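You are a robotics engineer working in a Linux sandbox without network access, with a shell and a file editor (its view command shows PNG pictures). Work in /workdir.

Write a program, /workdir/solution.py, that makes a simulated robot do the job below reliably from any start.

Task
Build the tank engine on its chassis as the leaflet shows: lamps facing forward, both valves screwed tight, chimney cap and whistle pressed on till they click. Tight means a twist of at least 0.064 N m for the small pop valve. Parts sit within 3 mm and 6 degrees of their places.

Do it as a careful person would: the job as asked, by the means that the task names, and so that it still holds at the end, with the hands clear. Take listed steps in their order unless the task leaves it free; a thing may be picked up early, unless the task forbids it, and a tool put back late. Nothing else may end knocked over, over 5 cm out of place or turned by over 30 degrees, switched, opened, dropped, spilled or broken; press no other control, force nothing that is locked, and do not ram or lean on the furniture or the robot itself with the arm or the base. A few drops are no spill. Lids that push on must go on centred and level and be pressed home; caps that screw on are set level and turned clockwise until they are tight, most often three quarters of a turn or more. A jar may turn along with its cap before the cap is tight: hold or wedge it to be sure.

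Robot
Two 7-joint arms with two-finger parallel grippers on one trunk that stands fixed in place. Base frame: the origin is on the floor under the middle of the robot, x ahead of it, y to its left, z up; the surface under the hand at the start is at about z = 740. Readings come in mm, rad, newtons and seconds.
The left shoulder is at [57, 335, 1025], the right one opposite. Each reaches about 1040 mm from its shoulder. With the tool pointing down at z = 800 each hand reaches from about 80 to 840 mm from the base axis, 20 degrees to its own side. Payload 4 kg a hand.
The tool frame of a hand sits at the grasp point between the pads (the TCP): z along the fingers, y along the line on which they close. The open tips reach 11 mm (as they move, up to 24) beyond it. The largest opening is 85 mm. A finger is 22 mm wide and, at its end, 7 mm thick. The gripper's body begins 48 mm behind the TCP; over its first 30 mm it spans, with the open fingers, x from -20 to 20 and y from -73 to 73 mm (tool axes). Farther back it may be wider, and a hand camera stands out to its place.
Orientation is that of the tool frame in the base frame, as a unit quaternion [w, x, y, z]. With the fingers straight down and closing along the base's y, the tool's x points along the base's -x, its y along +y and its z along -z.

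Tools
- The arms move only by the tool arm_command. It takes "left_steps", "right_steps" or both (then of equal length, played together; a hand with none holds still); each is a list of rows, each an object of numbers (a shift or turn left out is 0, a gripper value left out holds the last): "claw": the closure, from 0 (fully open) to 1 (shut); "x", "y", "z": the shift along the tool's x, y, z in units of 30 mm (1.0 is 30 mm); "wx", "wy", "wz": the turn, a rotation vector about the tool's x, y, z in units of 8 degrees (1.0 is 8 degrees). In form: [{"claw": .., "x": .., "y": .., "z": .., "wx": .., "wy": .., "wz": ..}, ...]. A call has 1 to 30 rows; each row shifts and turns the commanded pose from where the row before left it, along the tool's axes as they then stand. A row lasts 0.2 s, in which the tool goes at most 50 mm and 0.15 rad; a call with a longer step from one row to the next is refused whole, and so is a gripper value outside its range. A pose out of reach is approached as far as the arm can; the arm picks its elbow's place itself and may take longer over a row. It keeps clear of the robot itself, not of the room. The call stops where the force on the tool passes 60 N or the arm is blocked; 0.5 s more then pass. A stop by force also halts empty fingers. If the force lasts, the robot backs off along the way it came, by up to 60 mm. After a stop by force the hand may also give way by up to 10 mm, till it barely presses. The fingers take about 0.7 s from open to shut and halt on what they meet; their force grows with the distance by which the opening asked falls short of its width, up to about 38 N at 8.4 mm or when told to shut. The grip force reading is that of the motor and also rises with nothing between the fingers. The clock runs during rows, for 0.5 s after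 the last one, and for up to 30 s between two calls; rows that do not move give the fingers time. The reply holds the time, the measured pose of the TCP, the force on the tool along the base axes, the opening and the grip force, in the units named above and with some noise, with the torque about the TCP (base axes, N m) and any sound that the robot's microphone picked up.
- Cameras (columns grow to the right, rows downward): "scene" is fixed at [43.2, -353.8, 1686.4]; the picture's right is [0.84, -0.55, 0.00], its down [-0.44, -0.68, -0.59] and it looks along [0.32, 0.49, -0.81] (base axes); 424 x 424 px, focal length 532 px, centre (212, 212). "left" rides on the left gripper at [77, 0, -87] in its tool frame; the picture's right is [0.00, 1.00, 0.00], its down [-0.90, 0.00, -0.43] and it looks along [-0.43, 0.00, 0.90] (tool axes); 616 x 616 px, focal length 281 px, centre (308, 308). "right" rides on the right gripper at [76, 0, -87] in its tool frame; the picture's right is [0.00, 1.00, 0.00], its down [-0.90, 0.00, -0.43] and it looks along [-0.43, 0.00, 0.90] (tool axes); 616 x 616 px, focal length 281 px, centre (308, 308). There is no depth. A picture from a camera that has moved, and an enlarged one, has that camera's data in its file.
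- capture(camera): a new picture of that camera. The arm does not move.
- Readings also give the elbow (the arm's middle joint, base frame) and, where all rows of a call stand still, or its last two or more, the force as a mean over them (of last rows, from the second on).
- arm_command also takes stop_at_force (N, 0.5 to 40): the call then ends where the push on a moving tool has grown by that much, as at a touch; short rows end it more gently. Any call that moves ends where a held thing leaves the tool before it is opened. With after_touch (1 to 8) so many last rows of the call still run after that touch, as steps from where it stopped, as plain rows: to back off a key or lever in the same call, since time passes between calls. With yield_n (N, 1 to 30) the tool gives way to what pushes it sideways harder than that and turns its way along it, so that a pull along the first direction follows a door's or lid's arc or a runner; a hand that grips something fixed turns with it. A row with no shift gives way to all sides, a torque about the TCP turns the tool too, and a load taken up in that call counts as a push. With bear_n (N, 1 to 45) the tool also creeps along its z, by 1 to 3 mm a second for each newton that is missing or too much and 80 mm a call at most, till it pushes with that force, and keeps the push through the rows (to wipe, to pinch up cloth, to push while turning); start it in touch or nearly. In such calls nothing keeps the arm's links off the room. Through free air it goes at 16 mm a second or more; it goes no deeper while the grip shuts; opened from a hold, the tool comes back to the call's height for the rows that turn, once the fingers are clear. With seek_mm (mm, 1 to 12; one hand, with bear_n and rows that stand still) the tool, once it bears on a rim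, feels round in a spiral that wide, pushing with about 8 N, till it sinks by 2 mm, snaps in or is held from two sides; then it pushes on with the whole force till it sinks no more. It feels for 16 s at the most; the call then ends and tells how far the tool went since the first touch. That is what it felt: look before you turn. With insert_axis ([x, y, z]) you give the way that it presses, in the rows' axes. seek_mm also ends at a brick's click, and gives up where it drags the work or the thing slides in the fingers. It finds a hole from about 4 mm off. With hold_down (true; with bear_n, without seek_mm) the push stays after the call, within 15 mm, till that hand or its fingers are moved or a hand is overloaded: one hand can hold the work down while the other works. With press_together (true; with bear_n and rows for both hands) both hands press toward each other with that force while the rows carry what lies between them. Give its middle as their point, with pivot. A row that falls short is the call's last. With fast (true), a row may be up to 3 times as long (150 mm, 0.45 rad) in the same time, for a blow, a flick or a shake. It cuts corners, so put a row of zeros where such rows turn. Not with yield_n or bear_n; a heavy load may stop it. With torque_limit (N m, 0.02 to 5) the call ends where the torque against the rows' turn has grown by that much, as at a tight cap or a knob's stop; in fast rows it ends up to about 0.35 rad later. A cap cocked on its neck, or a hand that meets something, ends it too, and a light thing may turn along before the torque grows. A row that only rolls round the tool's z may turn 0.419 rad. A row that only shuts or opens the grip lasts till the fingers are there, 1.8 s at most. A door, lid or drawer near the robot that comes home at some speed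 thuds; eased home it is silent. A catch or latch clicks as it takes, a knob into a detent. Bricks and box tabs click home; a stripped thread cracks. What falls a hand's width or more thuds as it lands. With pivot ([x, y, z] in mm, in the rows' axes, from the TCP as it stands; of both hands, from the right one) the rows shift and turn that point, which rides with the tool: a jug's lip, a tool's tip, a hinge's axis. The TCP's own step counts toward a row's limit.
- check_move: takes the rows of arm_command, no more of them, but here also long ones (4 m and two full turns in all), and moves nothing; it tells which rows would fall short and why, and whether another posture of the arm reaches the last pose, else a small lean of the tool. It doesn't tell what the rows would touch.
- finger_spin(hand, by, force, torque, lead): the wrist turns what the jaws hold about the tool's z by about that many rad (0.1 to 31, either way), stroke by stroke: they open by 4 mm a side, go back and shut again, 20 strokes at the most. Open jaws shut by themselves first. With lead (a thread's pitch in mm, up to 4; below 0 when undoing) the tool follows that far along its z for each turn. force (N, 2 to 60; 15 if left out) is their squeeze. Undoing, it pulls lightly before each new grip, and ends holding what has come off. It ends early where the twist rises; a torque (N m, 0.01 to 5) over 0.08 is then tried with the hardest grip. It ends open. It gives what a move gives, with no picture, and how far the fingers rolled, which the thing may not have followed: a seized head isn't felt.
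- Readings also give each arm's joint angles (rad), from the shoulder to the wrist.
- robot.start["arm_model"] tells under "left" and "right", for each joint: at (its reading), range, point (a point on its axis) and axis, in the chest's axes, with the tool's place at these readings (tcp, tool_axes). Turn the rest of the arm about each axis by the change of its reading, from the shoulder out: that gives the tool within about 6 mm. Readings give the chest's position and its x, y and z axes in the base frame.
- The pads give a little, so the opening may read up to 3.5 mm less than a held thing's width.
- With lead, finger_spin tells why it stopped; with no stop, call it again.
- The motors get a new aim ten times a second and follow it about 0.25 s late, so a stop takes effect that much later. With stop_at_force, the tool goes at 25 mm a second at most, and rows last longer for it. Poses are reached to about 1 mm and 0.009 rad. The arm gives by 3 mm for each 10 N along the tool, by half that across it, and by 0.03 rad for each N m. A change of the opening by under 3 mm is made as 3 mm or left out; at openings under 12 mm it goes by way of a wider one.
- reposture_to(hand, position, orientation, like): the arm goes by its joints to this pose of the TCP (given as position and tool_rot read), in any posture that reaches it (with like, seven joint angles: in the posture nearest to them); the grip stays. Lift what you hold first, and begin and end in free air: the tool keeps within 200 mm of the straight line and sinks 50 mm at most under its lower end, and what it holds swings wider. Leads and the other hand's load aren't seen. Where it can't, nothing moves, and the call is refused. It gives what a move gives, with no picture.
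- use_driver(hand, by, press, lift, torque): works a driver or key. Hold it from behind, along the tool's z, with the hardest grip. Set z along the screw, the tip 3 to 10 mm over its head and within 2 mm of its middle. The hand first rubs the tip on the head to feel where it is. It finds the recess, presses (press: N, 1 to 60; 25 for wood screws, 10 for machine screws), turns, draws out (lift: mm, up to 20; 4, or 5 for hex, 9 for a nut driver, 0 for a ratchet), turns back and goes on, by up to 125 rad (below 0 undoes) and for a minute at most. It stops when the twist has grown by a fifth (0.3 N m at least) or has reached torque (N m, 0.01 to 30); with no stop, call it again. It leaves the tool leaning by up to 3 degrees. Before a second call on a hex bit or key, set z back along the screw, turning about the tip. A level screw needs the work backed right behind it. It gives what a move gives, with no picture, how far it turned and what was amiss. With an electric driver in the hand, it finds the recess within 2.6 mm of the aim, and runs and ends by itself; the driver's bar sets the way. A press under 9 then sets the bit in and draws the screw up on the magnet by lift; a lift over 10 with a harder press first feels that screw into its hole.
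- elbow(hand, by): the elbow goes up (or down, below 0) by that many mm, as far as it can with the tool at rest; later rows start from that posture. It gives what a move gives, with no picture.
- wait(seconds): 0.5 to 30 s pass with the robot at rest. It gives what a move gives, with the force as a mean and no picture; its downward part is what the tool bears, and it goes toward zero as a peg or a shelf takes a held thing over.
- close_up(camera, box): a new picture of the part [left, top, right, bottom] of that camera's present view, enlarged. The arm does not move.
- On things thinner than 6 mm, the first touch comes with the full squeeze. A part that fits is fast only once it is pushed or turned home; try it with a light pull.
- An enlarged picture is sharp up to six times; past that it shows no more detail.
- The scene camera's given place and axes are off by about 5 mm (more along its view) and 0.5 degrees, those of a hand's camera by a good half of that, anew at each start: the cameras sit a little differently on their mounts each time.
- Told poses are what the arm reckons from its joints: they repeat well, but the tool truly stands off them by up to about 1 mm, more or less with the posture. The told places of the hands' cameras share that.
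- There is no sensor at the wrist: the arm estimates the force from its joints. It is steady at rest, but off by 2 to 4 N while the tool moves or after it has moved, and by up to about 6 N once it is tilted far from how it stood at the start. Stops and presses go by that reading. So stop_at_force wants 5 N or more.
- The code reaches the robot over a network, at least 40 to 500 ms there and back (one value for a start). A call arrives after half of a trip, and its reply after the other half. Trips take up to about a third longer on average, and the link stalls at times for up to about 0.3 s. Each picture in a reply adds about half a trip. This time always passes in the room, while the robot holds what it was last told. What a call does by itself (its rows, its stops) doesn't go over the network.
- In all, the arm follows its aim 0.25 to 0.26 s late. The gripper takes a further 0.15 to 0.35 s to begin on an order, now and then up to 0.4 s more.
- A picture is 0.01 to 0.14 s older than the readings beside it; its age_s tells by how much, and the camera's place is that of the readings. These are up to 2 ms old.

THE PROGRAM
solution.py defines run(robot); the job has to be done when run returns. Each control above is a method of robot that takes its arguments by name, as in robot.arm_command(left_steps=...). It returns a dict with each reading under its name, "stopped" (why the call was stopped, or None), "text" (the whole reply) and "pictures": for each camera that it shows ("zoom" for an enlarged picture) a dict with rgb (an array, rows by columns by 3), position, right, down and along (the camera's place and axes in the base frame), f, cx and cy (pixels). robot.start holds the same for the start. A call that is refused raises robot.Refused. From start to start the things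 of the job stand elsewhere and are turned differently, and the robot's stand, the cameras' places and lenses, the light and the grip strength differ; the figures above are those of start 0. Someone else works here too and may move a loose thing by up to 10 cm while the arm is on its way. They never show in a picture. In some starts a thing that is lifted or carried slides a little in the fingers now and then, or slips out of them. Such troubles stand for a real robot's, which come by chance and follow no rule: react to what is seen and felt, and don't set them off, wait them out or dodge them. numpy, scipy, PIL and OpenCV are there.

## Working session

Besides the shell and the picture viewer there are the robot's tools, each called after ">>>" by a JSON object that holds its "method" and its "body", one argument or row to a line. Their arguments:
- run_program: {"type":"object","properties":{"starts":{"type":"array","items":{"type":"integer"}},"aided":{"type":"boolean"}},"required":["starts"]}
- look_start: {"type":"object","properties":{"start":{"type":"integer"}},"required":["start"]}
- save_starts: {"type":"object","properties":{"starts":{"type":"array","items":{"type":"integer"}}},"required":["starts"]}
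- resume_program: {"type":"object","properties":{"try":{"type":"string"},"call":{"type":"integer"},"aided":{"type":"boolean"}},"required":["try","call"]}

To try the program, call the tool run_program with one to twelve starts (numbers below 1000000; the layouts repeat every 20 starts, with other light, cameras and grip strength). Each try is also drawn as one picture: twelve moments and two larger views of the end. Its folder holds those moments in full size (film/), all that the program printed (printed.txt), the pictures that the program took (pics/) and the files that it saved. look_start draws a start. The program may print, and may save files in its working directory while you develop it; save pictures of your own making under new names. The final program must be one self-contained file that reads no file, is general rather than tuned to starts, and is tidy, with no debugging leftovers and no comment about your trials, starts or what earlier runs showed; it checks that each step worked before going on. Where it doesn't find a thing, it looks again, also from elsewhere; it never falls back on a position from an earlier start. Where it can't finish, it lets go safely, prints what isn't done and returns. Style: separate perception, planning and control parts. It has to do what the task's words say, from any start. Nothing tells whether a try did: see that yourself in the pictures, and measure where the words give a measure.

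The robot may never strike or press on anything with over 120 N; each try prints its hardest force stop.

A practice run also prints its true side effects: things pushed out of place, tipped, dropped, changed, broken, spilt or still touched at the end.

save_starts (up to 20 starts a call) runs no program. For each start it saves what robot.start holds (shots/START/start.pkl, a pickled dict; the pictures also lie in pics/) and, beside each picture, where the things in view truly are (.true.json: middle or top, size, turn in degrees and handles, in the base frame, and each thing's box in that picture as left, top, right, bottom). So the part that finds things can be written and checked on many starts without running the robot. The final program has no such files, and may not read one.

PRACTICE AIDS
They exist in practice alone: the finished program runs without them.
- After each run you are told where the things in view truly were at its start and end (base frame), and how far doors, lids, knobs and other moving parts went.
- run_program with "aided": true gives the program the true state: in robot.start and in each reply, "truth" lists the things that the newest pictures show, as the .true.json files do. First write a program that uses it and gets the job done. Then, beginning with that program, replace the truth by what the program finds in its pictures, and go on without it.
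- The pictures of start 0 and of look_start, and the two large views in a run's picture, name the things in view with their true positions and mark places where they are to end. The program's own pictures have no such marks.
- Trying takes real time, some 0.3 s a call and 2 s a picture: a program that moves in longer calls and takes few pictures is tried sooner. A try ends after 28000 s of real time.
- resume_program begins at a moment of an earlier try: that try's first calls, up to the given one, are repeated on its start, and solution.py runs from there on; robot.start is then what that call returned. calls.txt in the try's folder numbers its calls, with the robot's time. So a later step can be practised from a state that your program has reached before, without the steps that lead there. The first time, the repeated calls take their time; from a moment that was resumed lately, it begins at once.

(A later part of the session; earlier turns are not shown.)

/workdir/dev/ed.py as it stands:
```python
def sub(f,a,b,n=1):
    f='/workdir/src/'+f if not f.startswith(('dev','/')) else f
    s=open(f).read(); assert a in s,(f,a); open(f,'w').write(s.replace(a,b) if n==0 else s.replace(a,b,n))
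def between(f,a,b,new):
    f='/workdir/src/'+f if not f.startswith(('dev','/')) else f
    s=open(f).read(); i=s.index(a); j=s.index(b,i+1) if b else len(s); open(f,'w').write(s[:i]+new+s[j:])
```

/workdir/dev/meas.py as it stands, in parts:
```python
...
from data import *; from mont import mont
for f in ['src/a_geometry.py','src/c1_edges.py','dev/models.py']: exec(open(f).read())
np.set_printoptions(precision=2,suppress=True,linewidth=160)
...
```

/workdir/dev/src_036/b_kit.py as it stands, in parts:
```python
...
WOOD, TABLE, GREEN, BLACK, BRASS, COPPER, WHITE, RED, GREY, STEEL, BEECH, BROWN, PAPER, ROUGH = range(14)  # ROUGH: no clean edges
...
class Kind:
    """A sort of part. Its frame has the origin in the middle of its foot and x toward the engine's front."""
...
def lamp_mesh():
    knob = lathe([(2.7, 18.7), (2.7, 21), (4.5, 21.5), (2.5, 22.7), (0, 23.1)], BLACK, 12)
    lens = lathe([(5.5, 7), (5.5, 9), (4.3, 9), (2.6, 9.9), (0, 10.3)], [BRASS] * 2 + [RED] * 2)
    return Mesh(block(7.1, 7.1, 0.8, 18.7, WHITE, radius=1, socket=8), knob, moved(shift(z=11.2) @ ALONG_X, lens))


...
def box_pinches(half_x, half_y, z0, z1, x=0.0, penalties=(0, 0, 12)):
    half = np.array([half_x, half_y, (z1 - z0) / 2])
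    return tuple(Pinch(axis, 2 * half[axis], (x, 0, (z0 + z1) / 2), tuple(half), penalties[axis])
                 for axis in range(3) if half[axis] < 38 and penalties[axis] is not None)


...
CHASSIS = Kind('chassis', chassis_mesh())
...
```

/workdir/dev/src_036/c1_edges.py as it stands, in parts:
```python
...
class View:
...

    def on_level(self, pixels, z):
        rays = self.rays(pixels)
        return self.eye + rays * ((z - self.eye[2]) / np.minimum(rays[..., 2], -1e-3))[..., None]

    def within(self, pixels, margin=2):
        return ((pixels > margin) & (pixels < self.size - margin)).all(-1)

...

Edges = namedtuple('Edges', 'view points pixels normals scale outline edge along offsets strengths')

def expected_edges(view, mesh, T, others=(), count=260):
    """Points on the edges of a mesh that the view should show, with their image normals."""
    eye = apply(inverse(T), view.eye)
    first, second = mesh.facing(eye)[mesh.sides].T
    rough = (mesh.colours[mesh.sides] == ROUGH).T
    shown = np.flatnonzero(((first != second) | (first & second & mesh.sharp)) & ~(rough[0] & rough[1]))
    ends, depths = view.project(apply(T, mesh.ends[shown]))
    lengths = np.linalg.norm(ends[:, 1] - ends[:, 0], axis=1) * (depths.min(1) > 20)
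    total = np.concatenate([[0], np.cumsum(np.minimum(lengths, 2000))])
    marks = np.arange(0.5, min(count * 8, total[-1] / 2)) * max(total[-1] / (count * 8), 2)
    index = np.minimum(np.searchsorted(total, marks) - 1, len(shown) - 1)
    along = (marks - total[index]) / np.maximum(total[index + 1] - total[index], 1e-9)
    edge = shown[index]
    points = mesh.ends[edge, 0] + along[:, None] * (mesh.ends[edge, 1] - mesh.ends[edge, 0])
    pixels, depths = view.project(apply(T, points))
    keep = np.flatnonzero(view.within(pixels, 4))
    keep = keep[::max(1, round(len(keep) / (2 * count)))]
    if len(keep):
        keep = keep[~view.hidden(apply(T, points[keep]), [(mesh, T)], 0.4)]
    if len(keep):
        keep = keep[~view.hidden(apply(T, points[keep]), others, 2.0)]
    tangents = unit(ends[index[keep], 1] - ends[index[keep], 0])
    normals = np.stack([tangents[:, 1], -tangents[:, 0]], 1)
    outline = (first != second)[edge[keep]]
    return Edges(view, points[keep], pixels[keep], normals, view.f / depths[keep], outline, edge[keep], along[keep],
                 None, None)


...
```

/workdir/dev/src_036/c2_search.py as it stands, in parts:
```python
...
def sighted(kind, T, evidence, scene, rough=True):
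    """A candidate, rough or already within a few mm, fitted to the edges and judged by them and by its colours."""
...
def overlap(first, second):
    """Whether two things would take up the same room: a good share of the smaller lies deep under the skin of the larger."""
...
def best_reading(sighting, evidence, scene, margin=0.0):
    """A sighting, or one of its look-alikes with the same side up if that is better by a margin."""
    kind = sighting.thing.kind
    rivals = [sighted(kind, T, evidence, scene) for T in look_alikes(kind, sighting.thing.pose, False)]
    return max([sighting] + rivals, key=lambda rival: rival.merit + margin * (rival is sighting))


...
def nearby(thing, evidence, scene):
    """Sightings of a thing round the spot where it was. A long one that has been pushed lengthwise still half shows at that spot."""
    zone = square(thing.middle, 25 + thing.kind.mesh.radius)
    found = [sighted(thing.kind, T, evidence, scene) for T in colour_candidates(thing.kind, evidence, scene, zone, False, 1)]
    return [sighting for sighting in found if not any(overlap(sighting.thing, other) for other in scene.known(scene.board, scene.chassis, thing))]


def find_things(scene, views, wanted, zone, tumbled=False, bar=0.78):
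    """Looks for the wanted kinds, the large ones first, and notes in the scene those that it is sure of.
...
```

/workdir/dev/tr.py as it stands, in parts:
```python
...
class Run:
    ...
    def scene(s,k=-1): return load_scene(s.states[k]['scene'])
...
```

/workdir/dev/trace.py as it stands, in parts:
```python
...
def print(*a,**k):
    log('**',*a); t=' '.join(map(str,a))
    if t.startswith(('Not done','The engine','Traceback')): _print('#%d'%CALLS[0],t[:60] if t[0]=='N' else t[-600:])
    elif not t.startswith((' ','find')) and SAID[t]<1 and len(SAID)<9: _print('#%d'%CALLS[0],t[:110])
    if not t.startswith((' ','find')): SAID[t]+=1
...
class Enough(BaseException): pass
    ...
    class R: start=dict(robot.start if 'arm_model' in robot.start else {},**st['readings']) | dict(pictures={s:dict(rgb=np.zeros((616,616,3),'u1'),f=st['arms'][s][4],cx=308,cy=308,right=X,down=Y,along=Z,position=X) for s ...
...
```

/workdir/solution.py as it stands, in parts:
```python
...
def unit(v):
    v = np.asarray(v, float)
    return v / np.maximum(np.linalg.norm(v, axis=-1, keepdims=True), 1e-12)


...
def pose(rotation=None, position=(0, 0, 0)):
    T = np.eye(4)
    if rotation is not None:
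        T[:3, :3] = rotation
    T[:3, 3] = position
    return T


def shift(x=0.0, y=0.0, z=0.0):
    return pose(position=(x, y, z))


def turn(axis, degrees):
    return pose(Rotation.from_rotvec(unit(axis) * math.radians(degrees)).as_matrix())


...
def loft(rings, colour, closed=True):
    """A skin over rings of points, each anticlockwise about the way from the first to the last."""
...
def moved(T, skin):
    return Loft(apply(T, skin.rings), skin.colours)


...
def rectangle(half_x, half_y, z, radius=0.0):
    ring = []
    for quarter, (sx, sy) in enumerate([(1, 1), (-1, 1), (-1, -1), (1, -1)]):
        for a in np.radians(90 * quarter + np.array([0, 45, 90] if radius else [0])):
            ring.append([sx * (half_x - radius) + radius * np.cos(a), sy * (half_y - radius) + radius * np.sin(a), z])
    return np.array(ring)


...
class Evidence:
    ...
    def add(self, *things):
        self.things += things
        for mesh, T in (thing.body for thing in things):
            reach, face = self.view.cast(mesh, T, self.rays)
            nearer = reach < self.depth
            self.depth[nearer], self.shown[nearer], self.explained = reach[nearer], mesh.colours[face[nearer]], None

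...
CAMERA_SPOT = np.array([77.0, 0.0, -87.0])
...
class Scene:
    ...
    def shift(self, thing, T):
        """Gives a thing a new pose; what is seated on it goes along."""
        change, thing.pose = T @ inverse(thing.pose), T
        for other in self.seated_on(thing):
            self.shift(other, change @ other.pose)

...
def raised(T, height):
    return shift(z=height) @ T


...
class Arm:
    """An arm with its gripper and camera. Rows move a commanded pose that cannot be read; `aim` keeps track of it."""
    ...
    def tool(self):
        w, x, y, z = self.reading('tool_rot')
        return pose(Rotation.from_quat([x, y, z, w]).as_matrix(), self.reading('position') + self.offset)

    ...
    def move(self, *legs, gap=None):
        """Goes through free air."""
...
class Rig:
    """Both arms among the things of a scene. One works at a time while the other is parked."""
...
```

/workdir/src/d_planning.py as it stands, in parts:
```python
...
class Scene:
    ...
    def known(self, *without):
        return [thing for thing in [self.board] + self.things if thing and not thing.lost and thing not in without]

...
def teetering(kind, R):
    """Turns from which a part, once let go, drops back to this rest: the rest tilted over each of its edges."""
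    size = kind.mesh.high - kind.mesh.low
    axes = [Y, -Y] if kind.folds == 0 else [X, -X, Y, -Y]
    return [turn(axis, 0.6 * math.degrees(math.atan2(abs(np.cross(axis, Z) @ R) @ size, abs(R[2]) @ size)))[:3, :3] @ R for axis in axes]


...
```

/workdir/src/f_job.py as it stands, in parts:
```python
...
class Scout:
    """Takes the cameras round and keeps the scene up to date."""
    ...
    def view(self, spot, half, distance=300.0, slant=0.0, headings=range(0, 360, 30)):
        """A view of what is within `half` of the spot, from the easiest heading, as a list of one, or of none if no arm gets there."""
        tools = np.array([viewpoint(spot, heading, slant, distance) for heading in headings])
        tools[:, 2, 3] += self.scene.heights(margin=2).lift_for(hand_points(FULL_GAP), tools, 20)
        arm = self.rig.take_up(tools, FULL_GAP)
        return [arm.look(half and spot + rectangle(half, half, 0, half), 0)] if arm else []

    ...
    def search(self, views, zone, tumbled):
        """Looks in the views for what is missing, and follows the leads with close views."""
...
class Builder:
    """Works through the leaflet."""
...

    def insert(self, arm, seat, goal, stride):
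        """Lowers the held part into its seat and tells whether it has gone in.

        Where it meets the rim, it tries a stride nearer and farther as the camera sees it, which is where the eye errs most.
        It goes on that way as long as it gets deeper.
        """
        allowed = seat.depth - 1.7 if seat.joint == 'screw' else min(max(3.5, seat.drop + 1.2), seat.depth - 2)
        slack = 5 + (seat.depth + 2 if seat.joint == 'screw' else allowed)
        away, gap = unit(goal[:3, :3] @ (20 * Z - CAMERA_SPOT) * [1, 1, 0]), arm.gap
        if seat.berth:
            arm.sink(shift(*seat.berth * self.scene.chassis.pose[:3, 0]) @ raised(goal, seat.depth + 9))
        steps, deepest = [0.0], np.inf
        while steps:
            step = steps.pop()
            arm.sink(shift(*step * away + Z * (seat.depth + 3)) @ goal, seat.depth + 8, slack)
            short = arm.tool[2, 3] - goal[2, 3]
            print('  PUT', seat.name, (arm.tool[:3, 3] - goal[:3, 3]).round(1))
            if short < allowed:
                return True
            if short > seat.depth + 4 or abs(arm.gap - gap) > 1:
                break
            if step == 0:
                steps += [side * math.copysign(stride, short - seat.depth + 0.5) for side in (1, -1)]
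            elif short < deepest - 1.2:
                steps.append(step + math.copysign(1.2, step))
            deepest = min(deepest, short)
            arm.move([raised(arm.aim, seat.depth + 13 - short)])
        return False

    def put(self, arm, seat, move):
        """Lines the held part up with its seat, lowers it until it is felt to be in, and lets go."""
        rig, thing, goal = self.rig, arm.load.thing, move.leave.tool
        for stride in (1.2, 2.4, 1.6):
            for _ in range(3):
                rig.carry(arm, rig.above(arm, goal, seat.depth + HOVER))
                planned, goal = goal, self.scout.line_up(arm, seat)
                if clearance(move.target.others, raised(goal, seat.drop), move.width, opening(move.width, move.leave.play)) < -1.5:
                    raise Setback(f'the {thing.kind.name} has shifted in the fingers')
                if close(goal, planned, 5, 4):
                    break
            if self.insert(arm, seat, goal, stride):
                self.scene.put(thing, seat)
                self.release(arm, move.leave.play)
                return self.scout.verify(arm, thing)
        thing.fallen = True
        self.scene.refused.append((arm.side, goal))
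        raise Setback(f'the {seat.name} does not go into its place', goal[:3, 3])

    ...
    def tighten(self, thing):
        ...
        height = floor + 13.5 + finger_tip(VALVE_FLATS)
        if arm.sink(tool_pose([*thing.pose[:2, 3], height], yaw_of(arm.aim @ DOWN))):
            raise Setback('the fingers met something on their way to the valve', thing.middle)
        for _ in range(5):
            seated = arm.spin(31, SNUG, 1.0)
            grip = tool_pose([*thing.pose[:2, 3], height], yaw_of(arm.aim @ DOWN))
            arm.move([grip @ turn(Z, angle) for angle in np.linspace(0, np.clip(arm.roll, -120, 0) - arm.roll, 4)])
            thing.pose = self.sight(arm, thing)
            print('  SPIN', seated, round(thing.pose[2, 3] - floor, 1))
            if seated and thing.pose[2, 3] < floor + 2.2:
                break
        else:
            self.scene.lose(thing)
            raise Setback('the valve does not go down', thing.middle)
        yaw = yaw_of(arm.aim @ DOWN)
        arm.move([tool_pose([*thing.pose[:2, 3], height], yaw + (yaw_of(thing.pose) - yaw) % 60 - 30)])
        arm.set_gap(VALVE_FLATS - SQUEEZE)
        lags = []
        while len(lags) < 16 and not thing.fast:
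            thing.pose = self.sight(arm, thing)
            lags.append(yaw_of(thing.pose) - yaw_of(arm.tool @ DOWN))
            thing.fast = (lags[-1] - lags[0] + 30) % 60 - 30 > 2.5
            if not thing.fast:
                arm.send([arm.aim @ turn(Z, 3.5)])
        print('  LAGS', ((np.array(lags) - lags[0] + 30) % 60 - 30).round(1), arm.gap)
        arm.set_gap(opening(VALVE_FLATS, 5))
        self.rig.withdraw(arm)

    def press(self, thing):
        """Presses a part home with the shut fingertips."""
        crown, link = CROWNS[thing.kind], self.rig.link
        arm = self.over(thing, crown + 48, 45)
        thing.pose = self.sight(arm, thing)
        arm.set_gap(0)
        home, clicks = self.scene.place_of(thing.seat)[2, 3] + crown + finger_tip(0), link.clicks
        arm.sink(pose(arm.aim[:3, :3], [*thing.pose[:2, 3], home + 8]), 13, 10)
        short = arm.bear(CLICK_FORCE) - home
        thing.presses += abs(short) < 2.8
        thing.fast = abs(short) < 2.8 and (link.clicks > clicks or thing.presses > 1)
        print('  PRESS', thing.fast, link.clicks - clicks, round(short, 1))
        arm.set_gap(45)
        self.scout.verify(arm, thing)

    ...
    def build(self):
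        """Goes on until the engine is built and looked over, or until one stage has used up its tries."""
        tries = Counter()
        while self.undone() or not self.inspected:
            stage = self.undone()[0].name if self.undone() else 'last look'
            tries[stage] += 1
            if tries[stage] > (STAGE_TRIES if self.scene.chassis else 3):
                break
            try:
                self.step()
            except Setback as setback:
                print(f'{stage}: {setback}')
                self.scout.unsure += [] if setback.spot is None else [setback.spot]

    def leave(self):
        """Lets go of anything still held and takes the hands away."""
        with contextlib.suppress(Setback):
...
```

```bash
cd /workdir; cat > /tmp/e1.py <<'EOF'
exec(open('/workdir/dev/ed.py').read())
between('f_job.py','    def insert(self','    def put(self','''    def insert(self, arm, seat, goal, stride):
        """Lowers the held part into its seat and tells whether it has gone in: nearly home, or well below the rim as that was felt.

        Where it meets the rim, it tries a stride nearer and farther as the camera sees it, which is where the eye errs most.
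        It goes on that way as long as it gets deeper.
        """
        allowed = seat.depth - 1.7 if seat.joint == 'screw' else min(max(3.5, seat.drop + 1.2), seat.depth - 2)
        slack, plunge = 5 + (seat.depth + 2 if seat.joint == 'screw' else allowed), seat.depth - allowed + 1.3
        away, gap = unit(goal[:3, :3] @ (20 * Z - CAMERA_SPOT) * [1, 1, 0]), arm.gap
        if seat.berth:
            arm.sink(shift(*seat.berth * self.scene.chassis.pose[:3, 0]) @ raised(goal, seat.depth + 9))
        steps, shorts = [0.0], {}
        while steps:
            step = steps.pop()
            arm.sink(shift(*step * away + Z * (seat.depth + 3)) @ goal, seat.depth + 8, slack)
            short = arm.tool[2, 3] - goal[2, 3]
            if short < allowed:
                return True
            if short > seat.depth + 4 or abs(arm.gap - gap) > 1:
                break
            if not shorts:
                steps += [side * math.copysign(stride, short - seat.depth + 0.5) for side in (1, -1)]
            elif short < min(shorts.values()) - 1.2:
                steps.append(step + math.copysign(1.2, step))
            shorts[step], allowed = short, max(allowed, short - plunge)
            steps += [earlier for earlier in shorts if shorts[earlier] < allowed][:1]
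            arm.move([raised(arm.aim, seat.depth + 13 - short)])
        return False

''')
sub('f_job.py',"            print('  SPIN', seated, round(thing.pose[2, 3] - floor, 1))\n",'')
sub('f_job.py',"        print('  LAGS', ((np.array(lags) - lags[0] + 30) % 60 - 30).round(1), arm.gap)\n",'')
sub('f_job.py',"        print('  PRESS', thing.fast, link.clicks - clicks, round(short, 1))\n",'')
sub('c1_edges.py',"'view points pixels normals scale outline edge along offsets strengths')","'view points pixels normals scale offsets strengths', defaults=[None, None])")
sub('c1_edges.py','''    outline = (first != second)[edge[keep]]
    return Edges(view, points[keep], pixels[keep], normals, view.f / depths[keep], outline, edge[keep], along[keep],
                 None, None)
''','''    return Edges(view, points[keep], pixels[keep], normals, view.f / depths[keep])
''')
sub('f_job.py','''                self.scout.unsure += [] if setback.spot is None else [setback.spot]
''','''                self.scout.unsure += [] if setback.spot is None else [setback.spot]
            except (ValueError, IndexError) as error:
                print(f'{stage}: the pictures gave nothing to reckon with ({error})')
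''')
open('/workdir/dev/trace.py','a').write('''
def caller(): f=sys._getframe(2); return f.f_code.co_name,f.f_locals
_sink=Arm.sink
def sink(self,*a,**k):
    r=_sink(self,*a,**k); n,L=caller()
    if n=='insert' and len(a)==3: print('  PUT',L['seat'].name,(self.tool[:3,3]-L['goal'][:3,3]).round(1))
    return r
Arm.sink=sink
_sight=Builder.sight
def sight(self,arm,thing):
    r=_sight(self,arm,thing); n,L=caller()
    if n=='tighten' and 'seated' in L and 'lags' not in L: print('  SPIN',L['seated'],round(r[2,3]-L['floor'],1))
    return r
Builder.sight=sight
_withdraw=Rig.withdraw
def withdraw(self,arm):
    n,L=caller()
    if n=='tighten': print('  LAGS',((np.array(L['lags'])-L['lags'][0]+30)%60-30).round(1),arm.gap)
    return _withdraw(self,arm)
Rig.withdraw=withdraw
_verify=Scout.verify
def verify(self,arm,thing):
    n,L=caller()
    if n=='press': print('  PRESS',thing.fast,L['link'].clicks-L['clicks'],round(L['short'],1))
    return _verify(self,arm,thing)
Scout.verify=verify
_step=Builder.step
def step(self):
    try: return _step(self)
    except (ValueError,IndexError): print(traceback.format_exc()[-1500:]); raise
Builder.step=step
''')
EOF
python /tmp/e1.py; grep -n "\.outline\b\|\.along\b\|\.edge\b" src/*.py dev/*.py | grep -v "outline(" | head; python dev/build.py; python -m pyflakes solution.py 2>&1 | head; awk 'length>140' solution.py | wc -l; awk 'length>120' solution.py | wc -l; wc solution.py
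python - <<'EOF'
import ast,re
s=open('/workdir/solution.py').read(); t=ast.parse(s)
names=set()
for n in ast.walk(t):
    if isinstance(n,(ast.FunctionDef,ast.ClassDef)): names.add(n.name)
for n in t.body:
    if isinstance(n,ast.Assign):
        for x in ast.walk(n):
            if isinstance(x,ast.Name) and isinstance(x.ctx,ast.Store): names.add(x.id)
    if isinstance(n,(ast.Import,ast.ImportFrom)):
        for a in n.names: names.add(a.asname or a.name)
for n in sorted(names):
    if len(re.findall(r'\b'+n+r'\b',s))<2: print('unused',n)
attrs=set(re.findall(r'self\.(\w+)',s))
for a in sorted(attrs):
    if len(re.findall(r'\.'+a+r'\b',s))<2 and not re.search(r'def '+a+r'\b',s): print('attr once',a)
EOF
```

```text
dev/meas.py:26:                    e=measured_edges(e,reach); D=np.stack([d[e.edge,0]*(1-e.along[:,None])+d[e.edge,1]*e.along[:,None] for d in dm],1) if keys else np.zeros((len(e.points),0,3))
python3.13: No module named pyflakes
7
102
  2489  16181 131926 solution.py
unused on_level
unused run
```

```bash
cd /workdir; grep -ln on_level dev/*.py; awk 'length>136 {print FILENAME":"FNR": "$0}' src/*.py; python - <<'EOF'
import ast
s=open('/workdir/solution.py').read(); t=ast.parse(s)
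for f in ast.walk(t):
    if isinstance(f,ast.FunctionDef):
        st={x.id for x in ast.walk(f) if isinstance(x,ast.Name) and isinstance(x.ctx,ast.Store)}|{a.arg for a in f.args.args}
        ld={x.id for x in ast.walk(f) if isinstance(x,ast.Name) and isinstance(x.ctx,ast.Load)}
        u=[n for n in st-ld if n not in('_','self')]
        if u: print(f.name,f.lineno,u)
EOF
```

```text
dev/col0.py
dev/m2.py
src/b_kit.py:41:     lining = loft([rectangle(62 - inset, 20 - inset, z) for inset, z in [(5.2, 13.48), (5.2, 13.5), (8.1, 13.5), (8.1, 13.48)]], GREEN, closed=False)
src/b_kit.py:134:                                       (6.1, 21.05), (3.55, 23.65), (1.5, 23.65), (1.5, 26.05), (0, 26.05)], [ROUGH] * 2 + [BRASS] * 10)),
src/b_kit.py:136: LAMP = Kind('lamp', lamp_mesh(), box_pinches(7, 7, 0, 19, penalties=(None, 0, None)) + (Pinch(0, 16, (1, 0, 11), (0, 5, 5), 8),), count=2)
src/c2_search.py:393:     return [sighting for sighting in found if not any(overlap(sighting.thing, other) for other in scene.known(scene.board, scene.chassis, thing))]
src/d_planning.py:39:     return np.where((reach > 722) | (reach < 270) | (spread < 120) | (bend > 115) | (bend < 15) | (lean > 92) | (abs(roll) > 168), np.inf, cost)
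src/d_planning.py:47:         self.joints, self.tool = list(zip(np.array(model['axis']), np.array(model['point']))), pose(np.array(model['tool_axes']), model['tcp'])
src/d_planning.py:558:     return [turn(axis, 0.6 * math.degrees(math.atan2(abs(np.cross(axis, Z) @ R) @ size, abs(R[2]) @ size)))[:3, :3] @ R for axis in axes]
src/d_planning.py:570:             turns += [(R, toll)] + [(tilted, toll + 15) for tilted in teetering(kind, R) if (ups @ tilted[2]).max() > (ups @ R[2]).max() + 0.05]
src/e_control.py:212:             self.link.call('reposture_to', hand=self.side, position=tool[:3, 3].tolist(), orientation=[w, x, y, z], like=angles.tolist())
src/f_job.py:57:                 find_things(scene, views, [] if scene.things else [CHASSIS], np.concatenate([centre - (100, 220), centre + (100, 220)]), bar=0.65)
src/f_job.py:148:         """Measures a loose thing closely, or makes sure again that it has not moved. It is lost if the views should show it and do not."""
src/f_job.py:155:             sighting = max(sighting, sighted(kind, thing.pose, evidence, scene), key=lambda rival: rival.merit + 0.05 * (rival is sighting))
src/f_job.py:157:         if sighting.merit < 0.6 or sighting.merit < 1 and any(rival.merit > sighting.merit + 0.25 for rival in nearby(thing, evidence, scene)):
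```

```bash
cd /workdir; cat > /tmp/e2.py <<'EOF'
exec(open('/workdir/dev/ed.py').read())
between('c1_edges.py','    def on_level(','    def within(','')
sub('b_kit.py',"    lining = loft([rectangle(62 - inset, 20 - inset, z) for inset, z in [(5.2, 13.48), (5.2, 13.5), (8.1, 13.5), (8.1, 13.48)]], GREEN, closed=False)\n",
"    profile = [(5.2, 13.48), (5.2, 13.5), (8.1, 13.5), (8.1, 13.48)]\n    lining = loft([rectangle(62 - inset, 20 - inset, z) for inset, z in profile], GREEN, closed=False)\n")
sub('b_kit.py',"(0, 26.05)], [ROUGH] * 2 + [BRASS] * 10)),","(0, 26.05)],\n                                     [ROUGH] * 2 + [BRASS] * 10)),")
sub('b_kit.py',"LAMP = Kind('lamp', lamp_mesh(), box_pinches(","LAMP = Kind('lamp', lamp_mesh(),\n            box_pinches(")
sub('c2_search.py',"    return [sighting for sighting in found if not any(overlap(sighting.thing, other) for other in scene.known(scene.board, scene.chassis, thing))]",
"    others = scene.known(scene.board, scene.chassis, thing)\n    return [sighting for sighting in found if not any(overlap(sighting.thing, other) for other in others)]")
sub('d_planning.py',"    return np.where((reach > 722) | (reach < 270) | (spread < 120) | (bend > 115) | (bend < 15) | (lean > 92) | (abs(roll) > 168), np.inf, cost)",
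"    beyond = (reach > 722) | (reach < 270) | (spread < 120) | (bend > 115) | (bend < 15) | (lean > 92) | (abs(roll) > 168)\n    return np.where(beyond, np.inf, cost)")
sub('d_planning.py',"        self.joints, self.tool = list(zip(np.array(model['axis']), np.array(model['point']))), pose(np.array(model['tool_axes']), model['tcp'])",
"        self.joints = list(zip(np.array(model['axis']), np.array(model['point'])))\n        self.tool = pose(np.array(model['tool_axes']), model['tcp'])")
sub('d_planning.py',"    return [turn(axis, 0.6 * math.degrees(math.atan2(abs(np.cross(axis, Z) @ R) @ size, abs(R[2]) @ size)))[:3, :3] @ R for axis in axes]",
"    limits = [math.degrees(math.atan2(abs(np.cross(axis, Z) @ R) @ size, abs(R[2]) @ size)) for axis in axes]\n    return [turn(axis, 0.6 * limit)[:3, :3] @ R for axis, limit in zip(axes, limits)]")
sub('d_planning.py',"            turns += [(R, toll)] + [(tilted, toll + 15) for tilted in teetering(kind, R) if (ups @ tilted[2]).max() > (ups @ R[2]).max() + 0.05]",
"            nearer = [tilted for tilted in teetering(kind, R) if (ups @ tilted[2]).max() > (ups @ R[2]).max() + 0.05]\n            turns += [(R, toll)] + [(tilted, toll + 15) for tilted in nearer]")
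sub('e_control.py',"position=tool[:3, 3].tolist(), orientation=[w, x, y, z], like=angles.tolist())","position=tool[:3, 3].tolist(), orientation=[w, x, y, z],\n                           like=angles.tolist())")
sub('f_job.py',"                find_things(scene, views, [] if scene.things else [CHASSIS], np.concatenate([centre - (100, 220), centre + (100, 220)]), bar=0.65)",
"                zone = np.concatenate([centre - (100, 220), centre + (100, 220)])\n                find_things(scene, views, [] if scene.things else [CHASSIS], zone, bar=0.65)")
sub('f_job.py','"""Measures a loose thing closely, or makes sure again that it has not moved. It is lost if the views should show it and do not."""','"""Measures a loose thing closely, or makes sure again that it has not moved. It is lost if the views fail to show it."""')
sub('f_job.py',"            sighting = max(sighting, sighted(kind, thing.pose, evidence, scene), key=lambda rival: rival.merit + 0.05 * (rival is sighting))\n            sighting = best_reading(sighting, evidence, scene, 0.06)",
"            rival = sighted(kind, thing.pose, evidence, scene)\n            sighting = best_reading(rival if rival.merit > sighting.merit + 0.05 else sighting, evidence, scene, 0.06)")
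sub('f_job.py',"        if sighting.merit < 0.6 or sighting.merit < 1 and any(rival.merit > sighting.merit + 0.25 for rival in nearby(thing, evidence, scene)):",
"        rivals = nearby(thing, evidence, scene) if 0.6 <= sighting.merit < 1 else []\n        if sighting.merit < 0.6 or any(rival.merit > sighting.merit + 0.25 for rival in rivals):")
EOF
python /tmp/e2.py; python dev/build.py; awk 'length>136' solution.py | wc -l; python dev/build.py dev/trace.py; python -c "import solution"
```

```text
0
```

>>> {"method": "run_program", "body": {
  "starts": [40,57,58,59,72,61,64,70]
}}

```text
start 40: the program ran to its end; ended at 1318 s after 751 calls; force stops 0; side effects: none; picture: runs/038_start40/film.png
truly, at the start (base frame, mm): engine chassis middle [382.0, 237.0, 789.0], turned -92.0 degrees; side tank middle [318.0, 500.0, 772.0], turned -90.0 degrees; filler lid middle [281.0, 507.0, 755.0], turned 27.0 degrees; small sandbox middle [451.0, -75.0, 759.0], turned -178.0 degrees; engine headlamp middle [283.0, -10.0, 758.0], turned -73.0 degrees; side tank middle [378.0, 500.0, 772.0], turned -90.0 degrees; filler lid middle [261.0, 438.0, 755.0], turned -39.0 degrees; small sandbox middle [427.0, -2.0, 759.0], turned 169.0 degrees; engine headlamp middle [277.0, 148.0, 758.0], turned -118.0 degrees; smokebox middle [269.0, 65.0, 792.0], turned 84.0 degrees; engine boiler middle [505.0, 206.0, 795.0], turned -90.0 degrees; chimney middle [320.0, -12.0, 767.0], turned -54.0 degrees; brass dome cover middle [540.0, -31.0, 763.0], turned 34.0 degrees; coal bunker middle [520.0, 525.0, 774.0], turned 0.0 degrees; coal load middle [442.0, 512.0, 758.0], turned 0.0 degrees; engine cab middle [521.0, 378.0, 793.0], turned 0.0 degrees
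truly, at the end (base frame, mm): engine chassis middle [382.0, 237.0, 789.0], turned -92.0 degrees; side tank middle [424.0, 236.0, 845.0], turned -92.0 degrees; filler lid middle [422.0, 192.0, 868.0], turned -11.0 degrees; small sandbox middle [422.0, 119.0, 832.0], turned -92.0 degrees; engine headlamp middle [419.0, 74.0, 831.0], turned -92.0 degrees; side tank middle [340.0, 239.0, 845.0], turned -92.0 degrees; filler lid middle [339.0, 195.0, 868.0], turned -99.0 degrees; small sandbox middle [334.0, 123.0, 832.0], turned 89.0 degrees; engine headlamp middle [335.0, 77.0, 831.0], turned -92.0 degrees; smokebox middle [378.0, 112.0, 865.0], turned -92.0 degrees; engine boiler middle [381.0, 217.0, 868.0], turned -92.0 degrees; chimney middle [378.0, 111.0, 916.0], turned -95.0 degrees; brass dome cover middle [380.0, 192.0, 910.0], turned 43.0 degrees; coal bunker middle [387.0, 382.0, 847.0], turned -92.0 degrees; coal load middle [388.0, 382.0, 874.0], turned -92.0 degrees; engine cab middle [385.0, 330.0, 866.0], turned 88.0 degrees
#428 chimney cap: the chimney cap slipped out of the fingers
#751 The engine is built.

start 57: the program ran to its end; ended at 1565 s after 743 calls; force stops 0; side effects: none; picture: runs/038_start57/film.png
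truly, at the start (base frame, mm): engine chassis middle [515.0, 200.0, 789.0], turned -90.0 degrees; side tank middle [468.0, 500.0, 772.0], turned -90.0 degrees; filler lid middle [414.0, 530.0, 755.0], turned -90.0 degrees; small sandbox middle [540.0, -72.0, 759.0], turned 142.0 degrees; engine headlamp middle [417.0, 129.0, 758.0], turned -70.0 degrees; side tank middle [528.0, 500.0, 772.0], turned -90.0 degrees; filler lid middle [416.0, 437.0, 755.0], turned -1.0 degrees; small sandbox middle [412.0, 19.0, 759.0], turned 19.0 degrees; engine headlamp middle [601.0, 97.0, 758.0], turned 158.0 degrees; smokebox middle [626.0, -18.0, 792.0], turned -5.0 degrees; engine boiler middle [655.0, 206.0, 795.0], turned -90.0 degrees; chimney middle [631.0, -85.0, 767.0], turned -32.0 degrees; brass dome cover middle [493.0, -105.0, 763.0], turned 20.0 degrees; coal bunker middle [670.0, 525.0, 774.0], turned 0.0 degrees; coal load middle [592.0, 512.0, 758.0], turned 0.0 degrees; engine cab middle [671.0, 378.0, 793.0], turned 0.0 degrees
truly, at the end (base frame, mm): engine chassis middle [515.0, 200.0, 789.0], turned -90.0 degrees; side tank middle [557.0, 200.0, 845.0], turned -90.0 degrees; small sandbox middle [560.0, 84.0, 832.0], turned -90.0 degrees; engine headlamp middle [473.0, 38.0, 831.0], turned -91.0 degrees; side tank middle [473.0, 200.0, 845.0], turned -90.0 degrees; filler lid middle [473.0, 155.0, 868.0], turned -8.0 degrees; small sandbox middle [471.0, 84.0, 832.0], turned -90.0 degrees; engine headlamp middle [557.0, 38.0, 831.0], turned -90.0 degrees; smokebox middle [515.0, 75.0, 865.0], turned -91.0 degrees; engine boiler middle [515.0, 181.0, 868.0], turned -90.0 degrees; chimney middle [515.0, 75.0, 916.0], turned -18.0 degrees; brass dome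 cover middle [514.0, 156.0, 910.0], turned 43.0 degrees; coal bunker middle [515.0, 345.0, 847.0], turned -90.0 degrees; coal load middle [516.0, 345.0, 874.0], turned -90.0 degrees; engine cab middle [515.0, 293.0, 866.0], turned 90.0 degrees; cab roof middle [516.0, 292.0, 917.0], turned -90.0 degrees
#743 The engine is built.

start 58: the program ran to its end; ended at 1843 s after 920 calls; force stops 0; side effects: none; picture: runs/038_start58/film.png
truly, at the start (base frame, mm): engine chassis middle [415.0, 200.0, 789.0], turned -90.0 degrees; side tank middle [368.0, 500.0, 772.0], turned -90.0 degrees; filler lid middle [517.0, 436.0, 755.0], turned -59.0 degrees; small sandbox middle [511.0, 29.0, 759.0], turned 12.0 degrees; engine headlamp middle [310.0, 101.0, 758.0], turned -135.0 degrees; side tank middle [428.0, 500.0, 772.0], turned -90.0 degrees; filler lid middle [327.0, 469.0, 755.0], turned 32.0 degrees; small sandbox middle [367.0, -53.0, 759.0], turned 92.0 degrees; engine headlamp middle [333.0, -59.0, 758.0], turned -38.0 degrees; smokebox middle [520.0, -54.0, 792.0], turned -90.0 degrees; engine boiler middle [555.0, 206.0, 795.0], turned -90.0 degrees; chimney middle [573.0, -75.0, 767.0], turned 8.0 degrees; brass dome cover middle [425.0, -105.0, 763.0], turned -90.0 degrees; coal bunker middle [555.0, 524.0, 774.0], turned -171.0 degrees; coal load middle [492.0, 512.0, 758.0], turned 0.0 degrees; engine cab middle [571.0, 378.0, 793.0], turned 0.0 degrees
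truly, at the end (base frame, mm): engine chassis middle [415.0, 200.0, 789.0], turned -90.0 degrees; side tank middle [373.0, 201.0, 845.0], turned -90.0 degrees; filler lid middle [372.0, 157.0, 868.0], turned -80.0 degrees; small sandbox middle [371.0, 85.0, 832.0], turned -90.0 degrees; engine headlamp middle [457.0, 38.0, 831.0], turned -91.0 degrees; side tank middle [457.0, 200.0, 845.0], turned -90.0 degrees; filler lid middle [457.0, 156.0, 868.0], turned 12.0 degrees; small sandbox middle [459.0, 85.0, 832.0], turned -90.0 degrees; engine headlamp middle [373.0, 39.0, 831.0], turned -89.0 degrees; smokebox middle [415.0, 75.0, 865.0], turned -90.0 degrees; engine boiler middle [415.0, 181.0, 868.0], turned -90.0 degrees; chimney middle [415.0, 75.0, 916.0], turned 39.0 degrees; brass dome cover middle [415.0, 156.0, 910.0], turned -85.0 degrees; coal bunker middle [415.0, 345.0, 847.0], turned 90.0 degrees; coal load middle [416.0, 345.0, 874.0], turned -90.0 degrees; engine cab middle [415.0, 293.0, 866.0], turned 90.0 degrees
#314 front valve: the valve slipped out of the fingers
#803 right lamp: the lamp is not where it was
#920 The engine is built.

start 59: the program ran to its end; ended at 1684 s after 879 calls; force stops 0; side effects: none; picture: runs/038_start59/film.png
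truly, at the start (base frame, mm): engine chassis middle [465.0, 200.0, 789.0], turned -90.0 degrees; side tank middle [422.0, 517.0, 772.0], turned -92.0 degrees; filler lid middle [364.0, 530.0, 755.0], turned -90.0 degrees; small sandbox middle [561.0, -108.0, 759.0], turned -131.0 degrees; engine headlamp middle [366.0, 157.0, 758.0], turned 2.0 degrees; side tank middle [478.0, 500.0, 772.0], turned -90.0 degrees; filler lid middle [375.0, 427.0, 755.0], turned -125.0 degrees; small sandbox middle [415.0, -100.0, 759.0], turned -90.0 degrees; engine headlamp middle [599.0, -93.0, 758.0], turned 89.0 degrees; smokebox middle [526.0, -45.0, 792.0], turned 81.0 degrees; engine boiler middle [605.0, 206.0, 795.0], turned -90.0 degrees; chimney middle [372.0, 68.0, 767.0], turned 153.0 degrees; brass dome cover middle [400.0, -26.0, 763.0], turned 27.0 degrees; coal bunker middle [620.0, 525.0, 774.0], turned 0.0 degrees; coal load middle [534.0, 453.0, 758.0], turned -176.0 degrees; engine cab middle [636.0, 365.0, 793.0], turned -14.0 degrees
truly, at the end (base frame, mm): engine chassis middle [465.0, 200.0, 789.0], turned -90.0 degrees; side tank middle [423.0, 200.0, 845.0], turned -90.0 degrees; filler lid middle [507.0, 156.0, 868.0], turned -123.0 degrees; small sandbox middle [421.0, 84.0, 832.0], turned -90.0 degrees; engine headlamp middle [423.0, 38.0, 831.0], turned -90.0 degrees; side tank middle [507.0, 200.0, 845.0], turned -90.0 degrees; filler lid middle [423.0, 157.0, 868.0], turned -119.0 degrees; small sandbox middle [510.0, 84.0, 832.0], turned -90.0 degrees; engine headlamp middle [507.0, 39.0, 831.0], turned -90.0 degrees; smokebox middle [465.0, 75.0, 865.0], turned -90.0 degrees; engine boiler middle [465.0, 181.0, 868.0], turned -90.0 degrees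; chimney middle [465.0, 74.0, 916.0], turned 35.0 degrees; brass dome cover middle [464.0, 156.0, 910.0], turned 63.0 degrees; coal bunker middle [465.0, 345.0, 847.0], turned -90.0 degrees; coal load middle [465.0, 345.0, 874.0], turned 90.0 degrees; engine cab middle [465.0, 293.0, 866.0], turned -90.0 degrees
#879 The engine is built.

start 72: the program ran to its end; ended at 1311 s after 689 calls; force stops 0; side effects: none; picture: runs/038_start72/film.png
truly, at the start (base frame, mm): engine chassis middle [515.0, 200.0, 789.0], turned -90.0 degrees; side tank middle [468.0, 500.0, 772.0], turned -90.0 degrees; filler lid middle [600.0, 420.0, 755.0], turned -26.0 degrees; small sandbox middle [413.0, 7.0, 759.0], turned -144.0 degrees; engine headlamp middle [488.0, -46.0, 758.0], turned 73.0 degrees; side tank middle [528.0, 500.0, 772.0], turned -90.0 degrees; filler lid middle [416.0, 416.0, 755.0], turned 29.0 degrees; small sandbox middle [565.0, -56.0, 759.0], turned -6.0 degrees; engine headlamp middle [596.0, -107.0, 758.0], turned -25.0 degrees; smokebox middle [688.0, -59.0, 792.0], turned -113.0 degrees; engine boiler middle [659.0, 197.0, 795.0], turned -70.0 degrees; chimney middle [609.0, -33.0, 767.0], turned 125.0 degrees; brass dome cover middle [509.0, -97.0, 763.0], turned -129.0 degrees; coal bunker middle [670.0, 525.0, 774.0], turned 0.0 degrees; coal load middle [600.0, 500.0, 758.0], turned -13.0 degrees; engine cab middle [685.0, 374.0, 793.0], turned -107.0 degrees
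truly, at the end (base frame, mm): engine chassis middle [515.0, 200.0, 789.0], turned -90.0 degrees; side tank middle [557.0, 200.0, 845.0], turned -90.0 degrees; filler lid middle [473.0, 157.0, 868.0], turned -47.0 degrees; small sandbox middle [559.0, 85.0, 832.0], turned 90.0 degrees; engine headlamp middle [473.0, 38.0, 831.0], turned -89.0 degrees; side tank middle [473.0, 201.0, 845.0], turned -90.0 degrees; small sandbox middle [471.0, 84.0, 832.0], turned -90.0 degrees; engine headlamp middle [557.0, 38.0, 831.0], turned -90.0 degrees; smokebox middle [515.0, 75.0, 865.0], turned -90.0 degrees; engine boiler middle [515.0, 181.0, 868.0], turned -90.0 degrees; chimney middle [515.0, 74.0, 916.0], turned 139.0 degrees; brass dome cover middle [515.0, 156.0, 910.0], turned -112.0 degrees; coal bunker middle [515.0, 346.0, 847.0], turned -90.0 degrees; coal load middle [516.0, 346.0, 874.0], turned -90.0 degrees; engine cab middle [515.0, 293.0, 866.0], turned -90.0 degrees; cab roof middle [516.0, 293.0, 917.0], turned -90.0 degrees
#689 The engine is built.

start 61: the program ran to its end; ended at 1372 s after 690 calls; force stops 0; side effects: none; picture: runs/038_start61/film.png
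truly, at the start (base frame, mm): engine chassis middle [465.0, 200.0, 789.0], turned -90.0 degrees; side tank middle [418.0, 500.0, 772.0], turned -90.0 degrees; filler lid middle [364.0, 530.0, 755.0], turned -90.0 degrees; small sandbox middle [450.0, -60.0, 759.0], turned -87.0 degrees; engine headlamp middle [380.0, 96.0, 758.0], turned 128.0 degrees; side tank middle [478.0, 500.0, 772.0], turned -90.0 degrees; filler lid middle [375.0, 451.0, 755.0], turned -137.0 degrees; small sandbox middle [415.0, -100.0, 759.0], turned -90.0 degrees; engine headlamp middle [371.0, 42.0, 758.0], turned -47.0 degrees; smokebox middle [579.0, -58.0, 792.0], turned 100.0 degrees; engine boiler middle [605.0, 206.0, 795.0], turned -90.0 degrees; chimney middle [473.0, -16.0, 767.0], turned -27.0 degrees; brass dome cover middle [564.0, 8.0, 763.0], turned -48.0 degrees; coal bunker middle [620.0, 525.0, 774.0], turned 0.0 degrees; coal load middle [524.0, 504.0, 758.0], turned -1.0 degrees; engine cab middle [621.0, 378.0, 793.0], turned 0.0 degrees
truly, at the end (base frame, mm): engine chassis middle [465.0, 200.0, 789.0], turned -90.0 degrees; side tank middle [423.0, 200.0, 845.0], turned -90.0 degrees; filler lid middle [507.0, 155.0, 868.0], turned -123.0 degrees; small sandbox middle [509.0, 84.0, 832.0], turned -90.0 degrees; engine headlamp middle [506.0, 38.0, 831.0], turned -89.0 degrees; side tank middle [507.0, 200.0, 845.0], turned -90.0 degrees; filler lid middle [423.0, 155.0, 868.0], turned -141.0 degrees; small sandbox middle [421.0, 84.0, 832.0], turned -90.0 degrees; engine headlamp middle [423.0, 38.0, 831.0], turned -90.0 degrees; smokebox middle [465.0, 75.0, 865.0], turned -90.0 degrees; engine boiler middle [465.0, 181.0, 868.0], turned -90.0 degrees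; chimney middle [465.0, 75.0, 916.0], turned -13.0 degrees; brass dome cover middle [465.0, 155.0, 910.0], turned -59.0 degrees; coal bunker middle [465.0, 345.0, 847.0], turned -90.0 degrees; coal load middle [465.0, 344.0, 874.0], turned -90.0 degrees; engine cab middle [465.0, 293.0, 866.0], turned 90.0 degrees
#690 The engine is built.

start 64: the program ran to its end; ended at 1097 s after 411 calls; force stops 0; side effects: none; picture: runs/038_start64/film.png
truly, at the start (base frame, mm): engine chassis middle [465.0, 200.0, 789.0], turned -90.0 degrees; side tank middle [418.0, 500.0, 772.0], turned -90.0 degrees; filler lid middle [364.0, 530.0, 755.0], turned -90.0 degrees; small sandbox middle [388.0, -51.0, 759.0], turned -145.0 degrees; engine headlamp middle [363.0, 47.0, 758.0], turned -93.0 degrees; side tank middle [478.0, 500.0, 772.0], turned -90.0 degrees; filler lid middle [364.0, 475.0, 755.0], turned -90.0 degrees; small sandbox middle [415.0, -100.0, 759.0], turned -90.0 degrees; engine headlamp middle [558.0, 2.0, 758.0], turned 97.0 degrees; smokebox middle [538.0, -79.0, 792.0], turned 108.0 degrees; engine boiler middle [576.0, 223.0, 795.0], turned -89.0 degrees; chimney middle [601.0, -98.0, 767.0], turned -114.0 degrees; brass dome cover middle [635.0, -52.0, 763.0], turned 124.0 degrees; coal bunker middle [620.0, 525.0, 774.0], turned 0.0 degrees; coal load middle [542.0, 512.0, 758.0], turned 0.0 degrees; engine cab middle [625.0, 391.0, 793.0], turned 103.0 degrees
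truly, at the end (base frame, mm): engine chassis middle [465.0, 200.0, 789.0], turned -90.0 degrees; side tank middle [423.0, 201.0, 845.0], turned -90.0 degrees; filler lid middle [364.0, 530.0, 755.0], turned -90.0 degrees; small sandbox middle [388.0, -51.0, 759.0], turned -145.0 degrees; engine headlamp middle [363.0, 47.0, 758.0], turned -93.0 degrees; side tank middle [507.0, 200.0, 845.0], turned -90.0 degrees; filler lid middle [364.0, 475.0, 755.0], turned -90.0 degrees; small sandbox middle [415.0, -100.0, 759.0], turned -90.0 degrees; engine headlamp middle [600.0, 166.0, 758.0], turned 136.0 degrees; smokebox middle [465.0, 75.0, 865.0], turned -90.0 degrees; engine boiler middle [465.0, 181.0, 868.0], turned -90.0 degrees; chimney middle [601.0, -98.0, 767.0], turned -114.0 degrees; brass dome cover middle [635.0, -52.0, 763.0], turned 124.0 degrees; coal bunker middle [620.0, 525.0, 774.0], turned 0.0 degrees; coal load middle [542.0, 512.0, 758.0], turned 0.0 degrees; engine cab middle [625.0, 391.0, 793.0], turned 103.0 degrees
#250 front valve: the fingers did not close on the valve
#313 front valve: no grip is free for the front valve
#409 Not done: dev limit at front valve

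start 70: the program ran to its end; ended at 2106 s after 1112 calls; force stops 0; side effects: none; picture: runs/038_start70/film.png
truly, at the start (base frame, mm): engine chassis middle [365.0, 100.0, 789.0], turned -90.0 degrees; side tank middle [318.0, 400.0, 772.0], turned -90.0 degrees; filler lid middle [370.0, 308.0, 755.0], turned 94.0 degrees; small sandbox middle [477.0, -17.0, 759.0], turned -113.0 degrees; engine headlamp middle [264.0, -128.0, 758.0], turned -90.0 degrees; side tank middle [378.0, 400.0, 772.0], turned -90.0 degrees; filler lid middle [322.0, 311.0, 755.0], turned 93.0 degrees; small sandbox middle [314.0, -185.0, 759.0], turned -148.0 degrees; engine headlamp middle [478.0, -127.0, 758.0], turned -146.0 degrees; smokebox middle [484.0, -186.0, 792.0], turned -16.0 degrees; engine boiler middle [505.0, 106.0, 795.0], turned -90.0 degrees; chimney middle [538.0, -176.0, 767.0], turned 7.0 degrees; brass dome cover middle [375.0, -205.0, 763.0], turned -90.0 degrees; coal bunker middle [520.0, 425.0, 774.0], turned 0.0 degrees; coal load middle [442.0, 412.0, 758.0], turned 0.0 degrees; engine cab middle [534.0, 294.0, 793.0], turned -112.0 degrees
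truly, at the end (base frame, mm): engine chassis middle [365.0, 100.0, 789.0], turned -90.0 degrees; side tank middle [323.0, 100.0, 845.0], turned -90.0 degrees; small sandbox middle [321.0, -16.0, 832.0], turned -90.0 degrees; engine headlamp middle [408.0, -62.0, 831.0], turned -90.0 degrees; side tank middle [407.0, 100.0, 845.0], turned -90.0 degrees; filler lid middle [408.0, 56.0, 868.0], turned 4.0 degrees; small sandbox middle [409.0, -16.0, 832.0], turned -90.0 degrees; engine headlamp middle [323.0, -62.0, 831.0], turned -90.0 degrees; smokebox middle [366.0, -25.0, 865.0], turned -90.0 degrees; engine boiler middle [365.0, 81.0, 868.0], turned -90.0 degrees; chimney middle [366.0, -26.0, 916.0], turned 37.0 degrees; brass dome cover middle [365.0, 55.0, 910.0], turned -84.0 degrees; coal bunker middle [365.0, 245.0, 847.0], turned 90.0 degrees; coal load middle [366.0, 245.0, 874.0], turned 90.0 degrees; engine cab middle [365.0, 193.0, 866.0], turned -90.0 degrees; cab roof middle [365.0, 193.0, 917.0], turned -90.0 degrees
#233 front valve: the valve is not where it was
#266 front valve: the fingers did not close on the valve
#574 cab: the cab slipped out of the fingers
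#736 left sandbox: the sandbox slipped out of the fingers
#981 right sandbox: the sandbox slipped out of the fingers
#1112 The engine is built.
```

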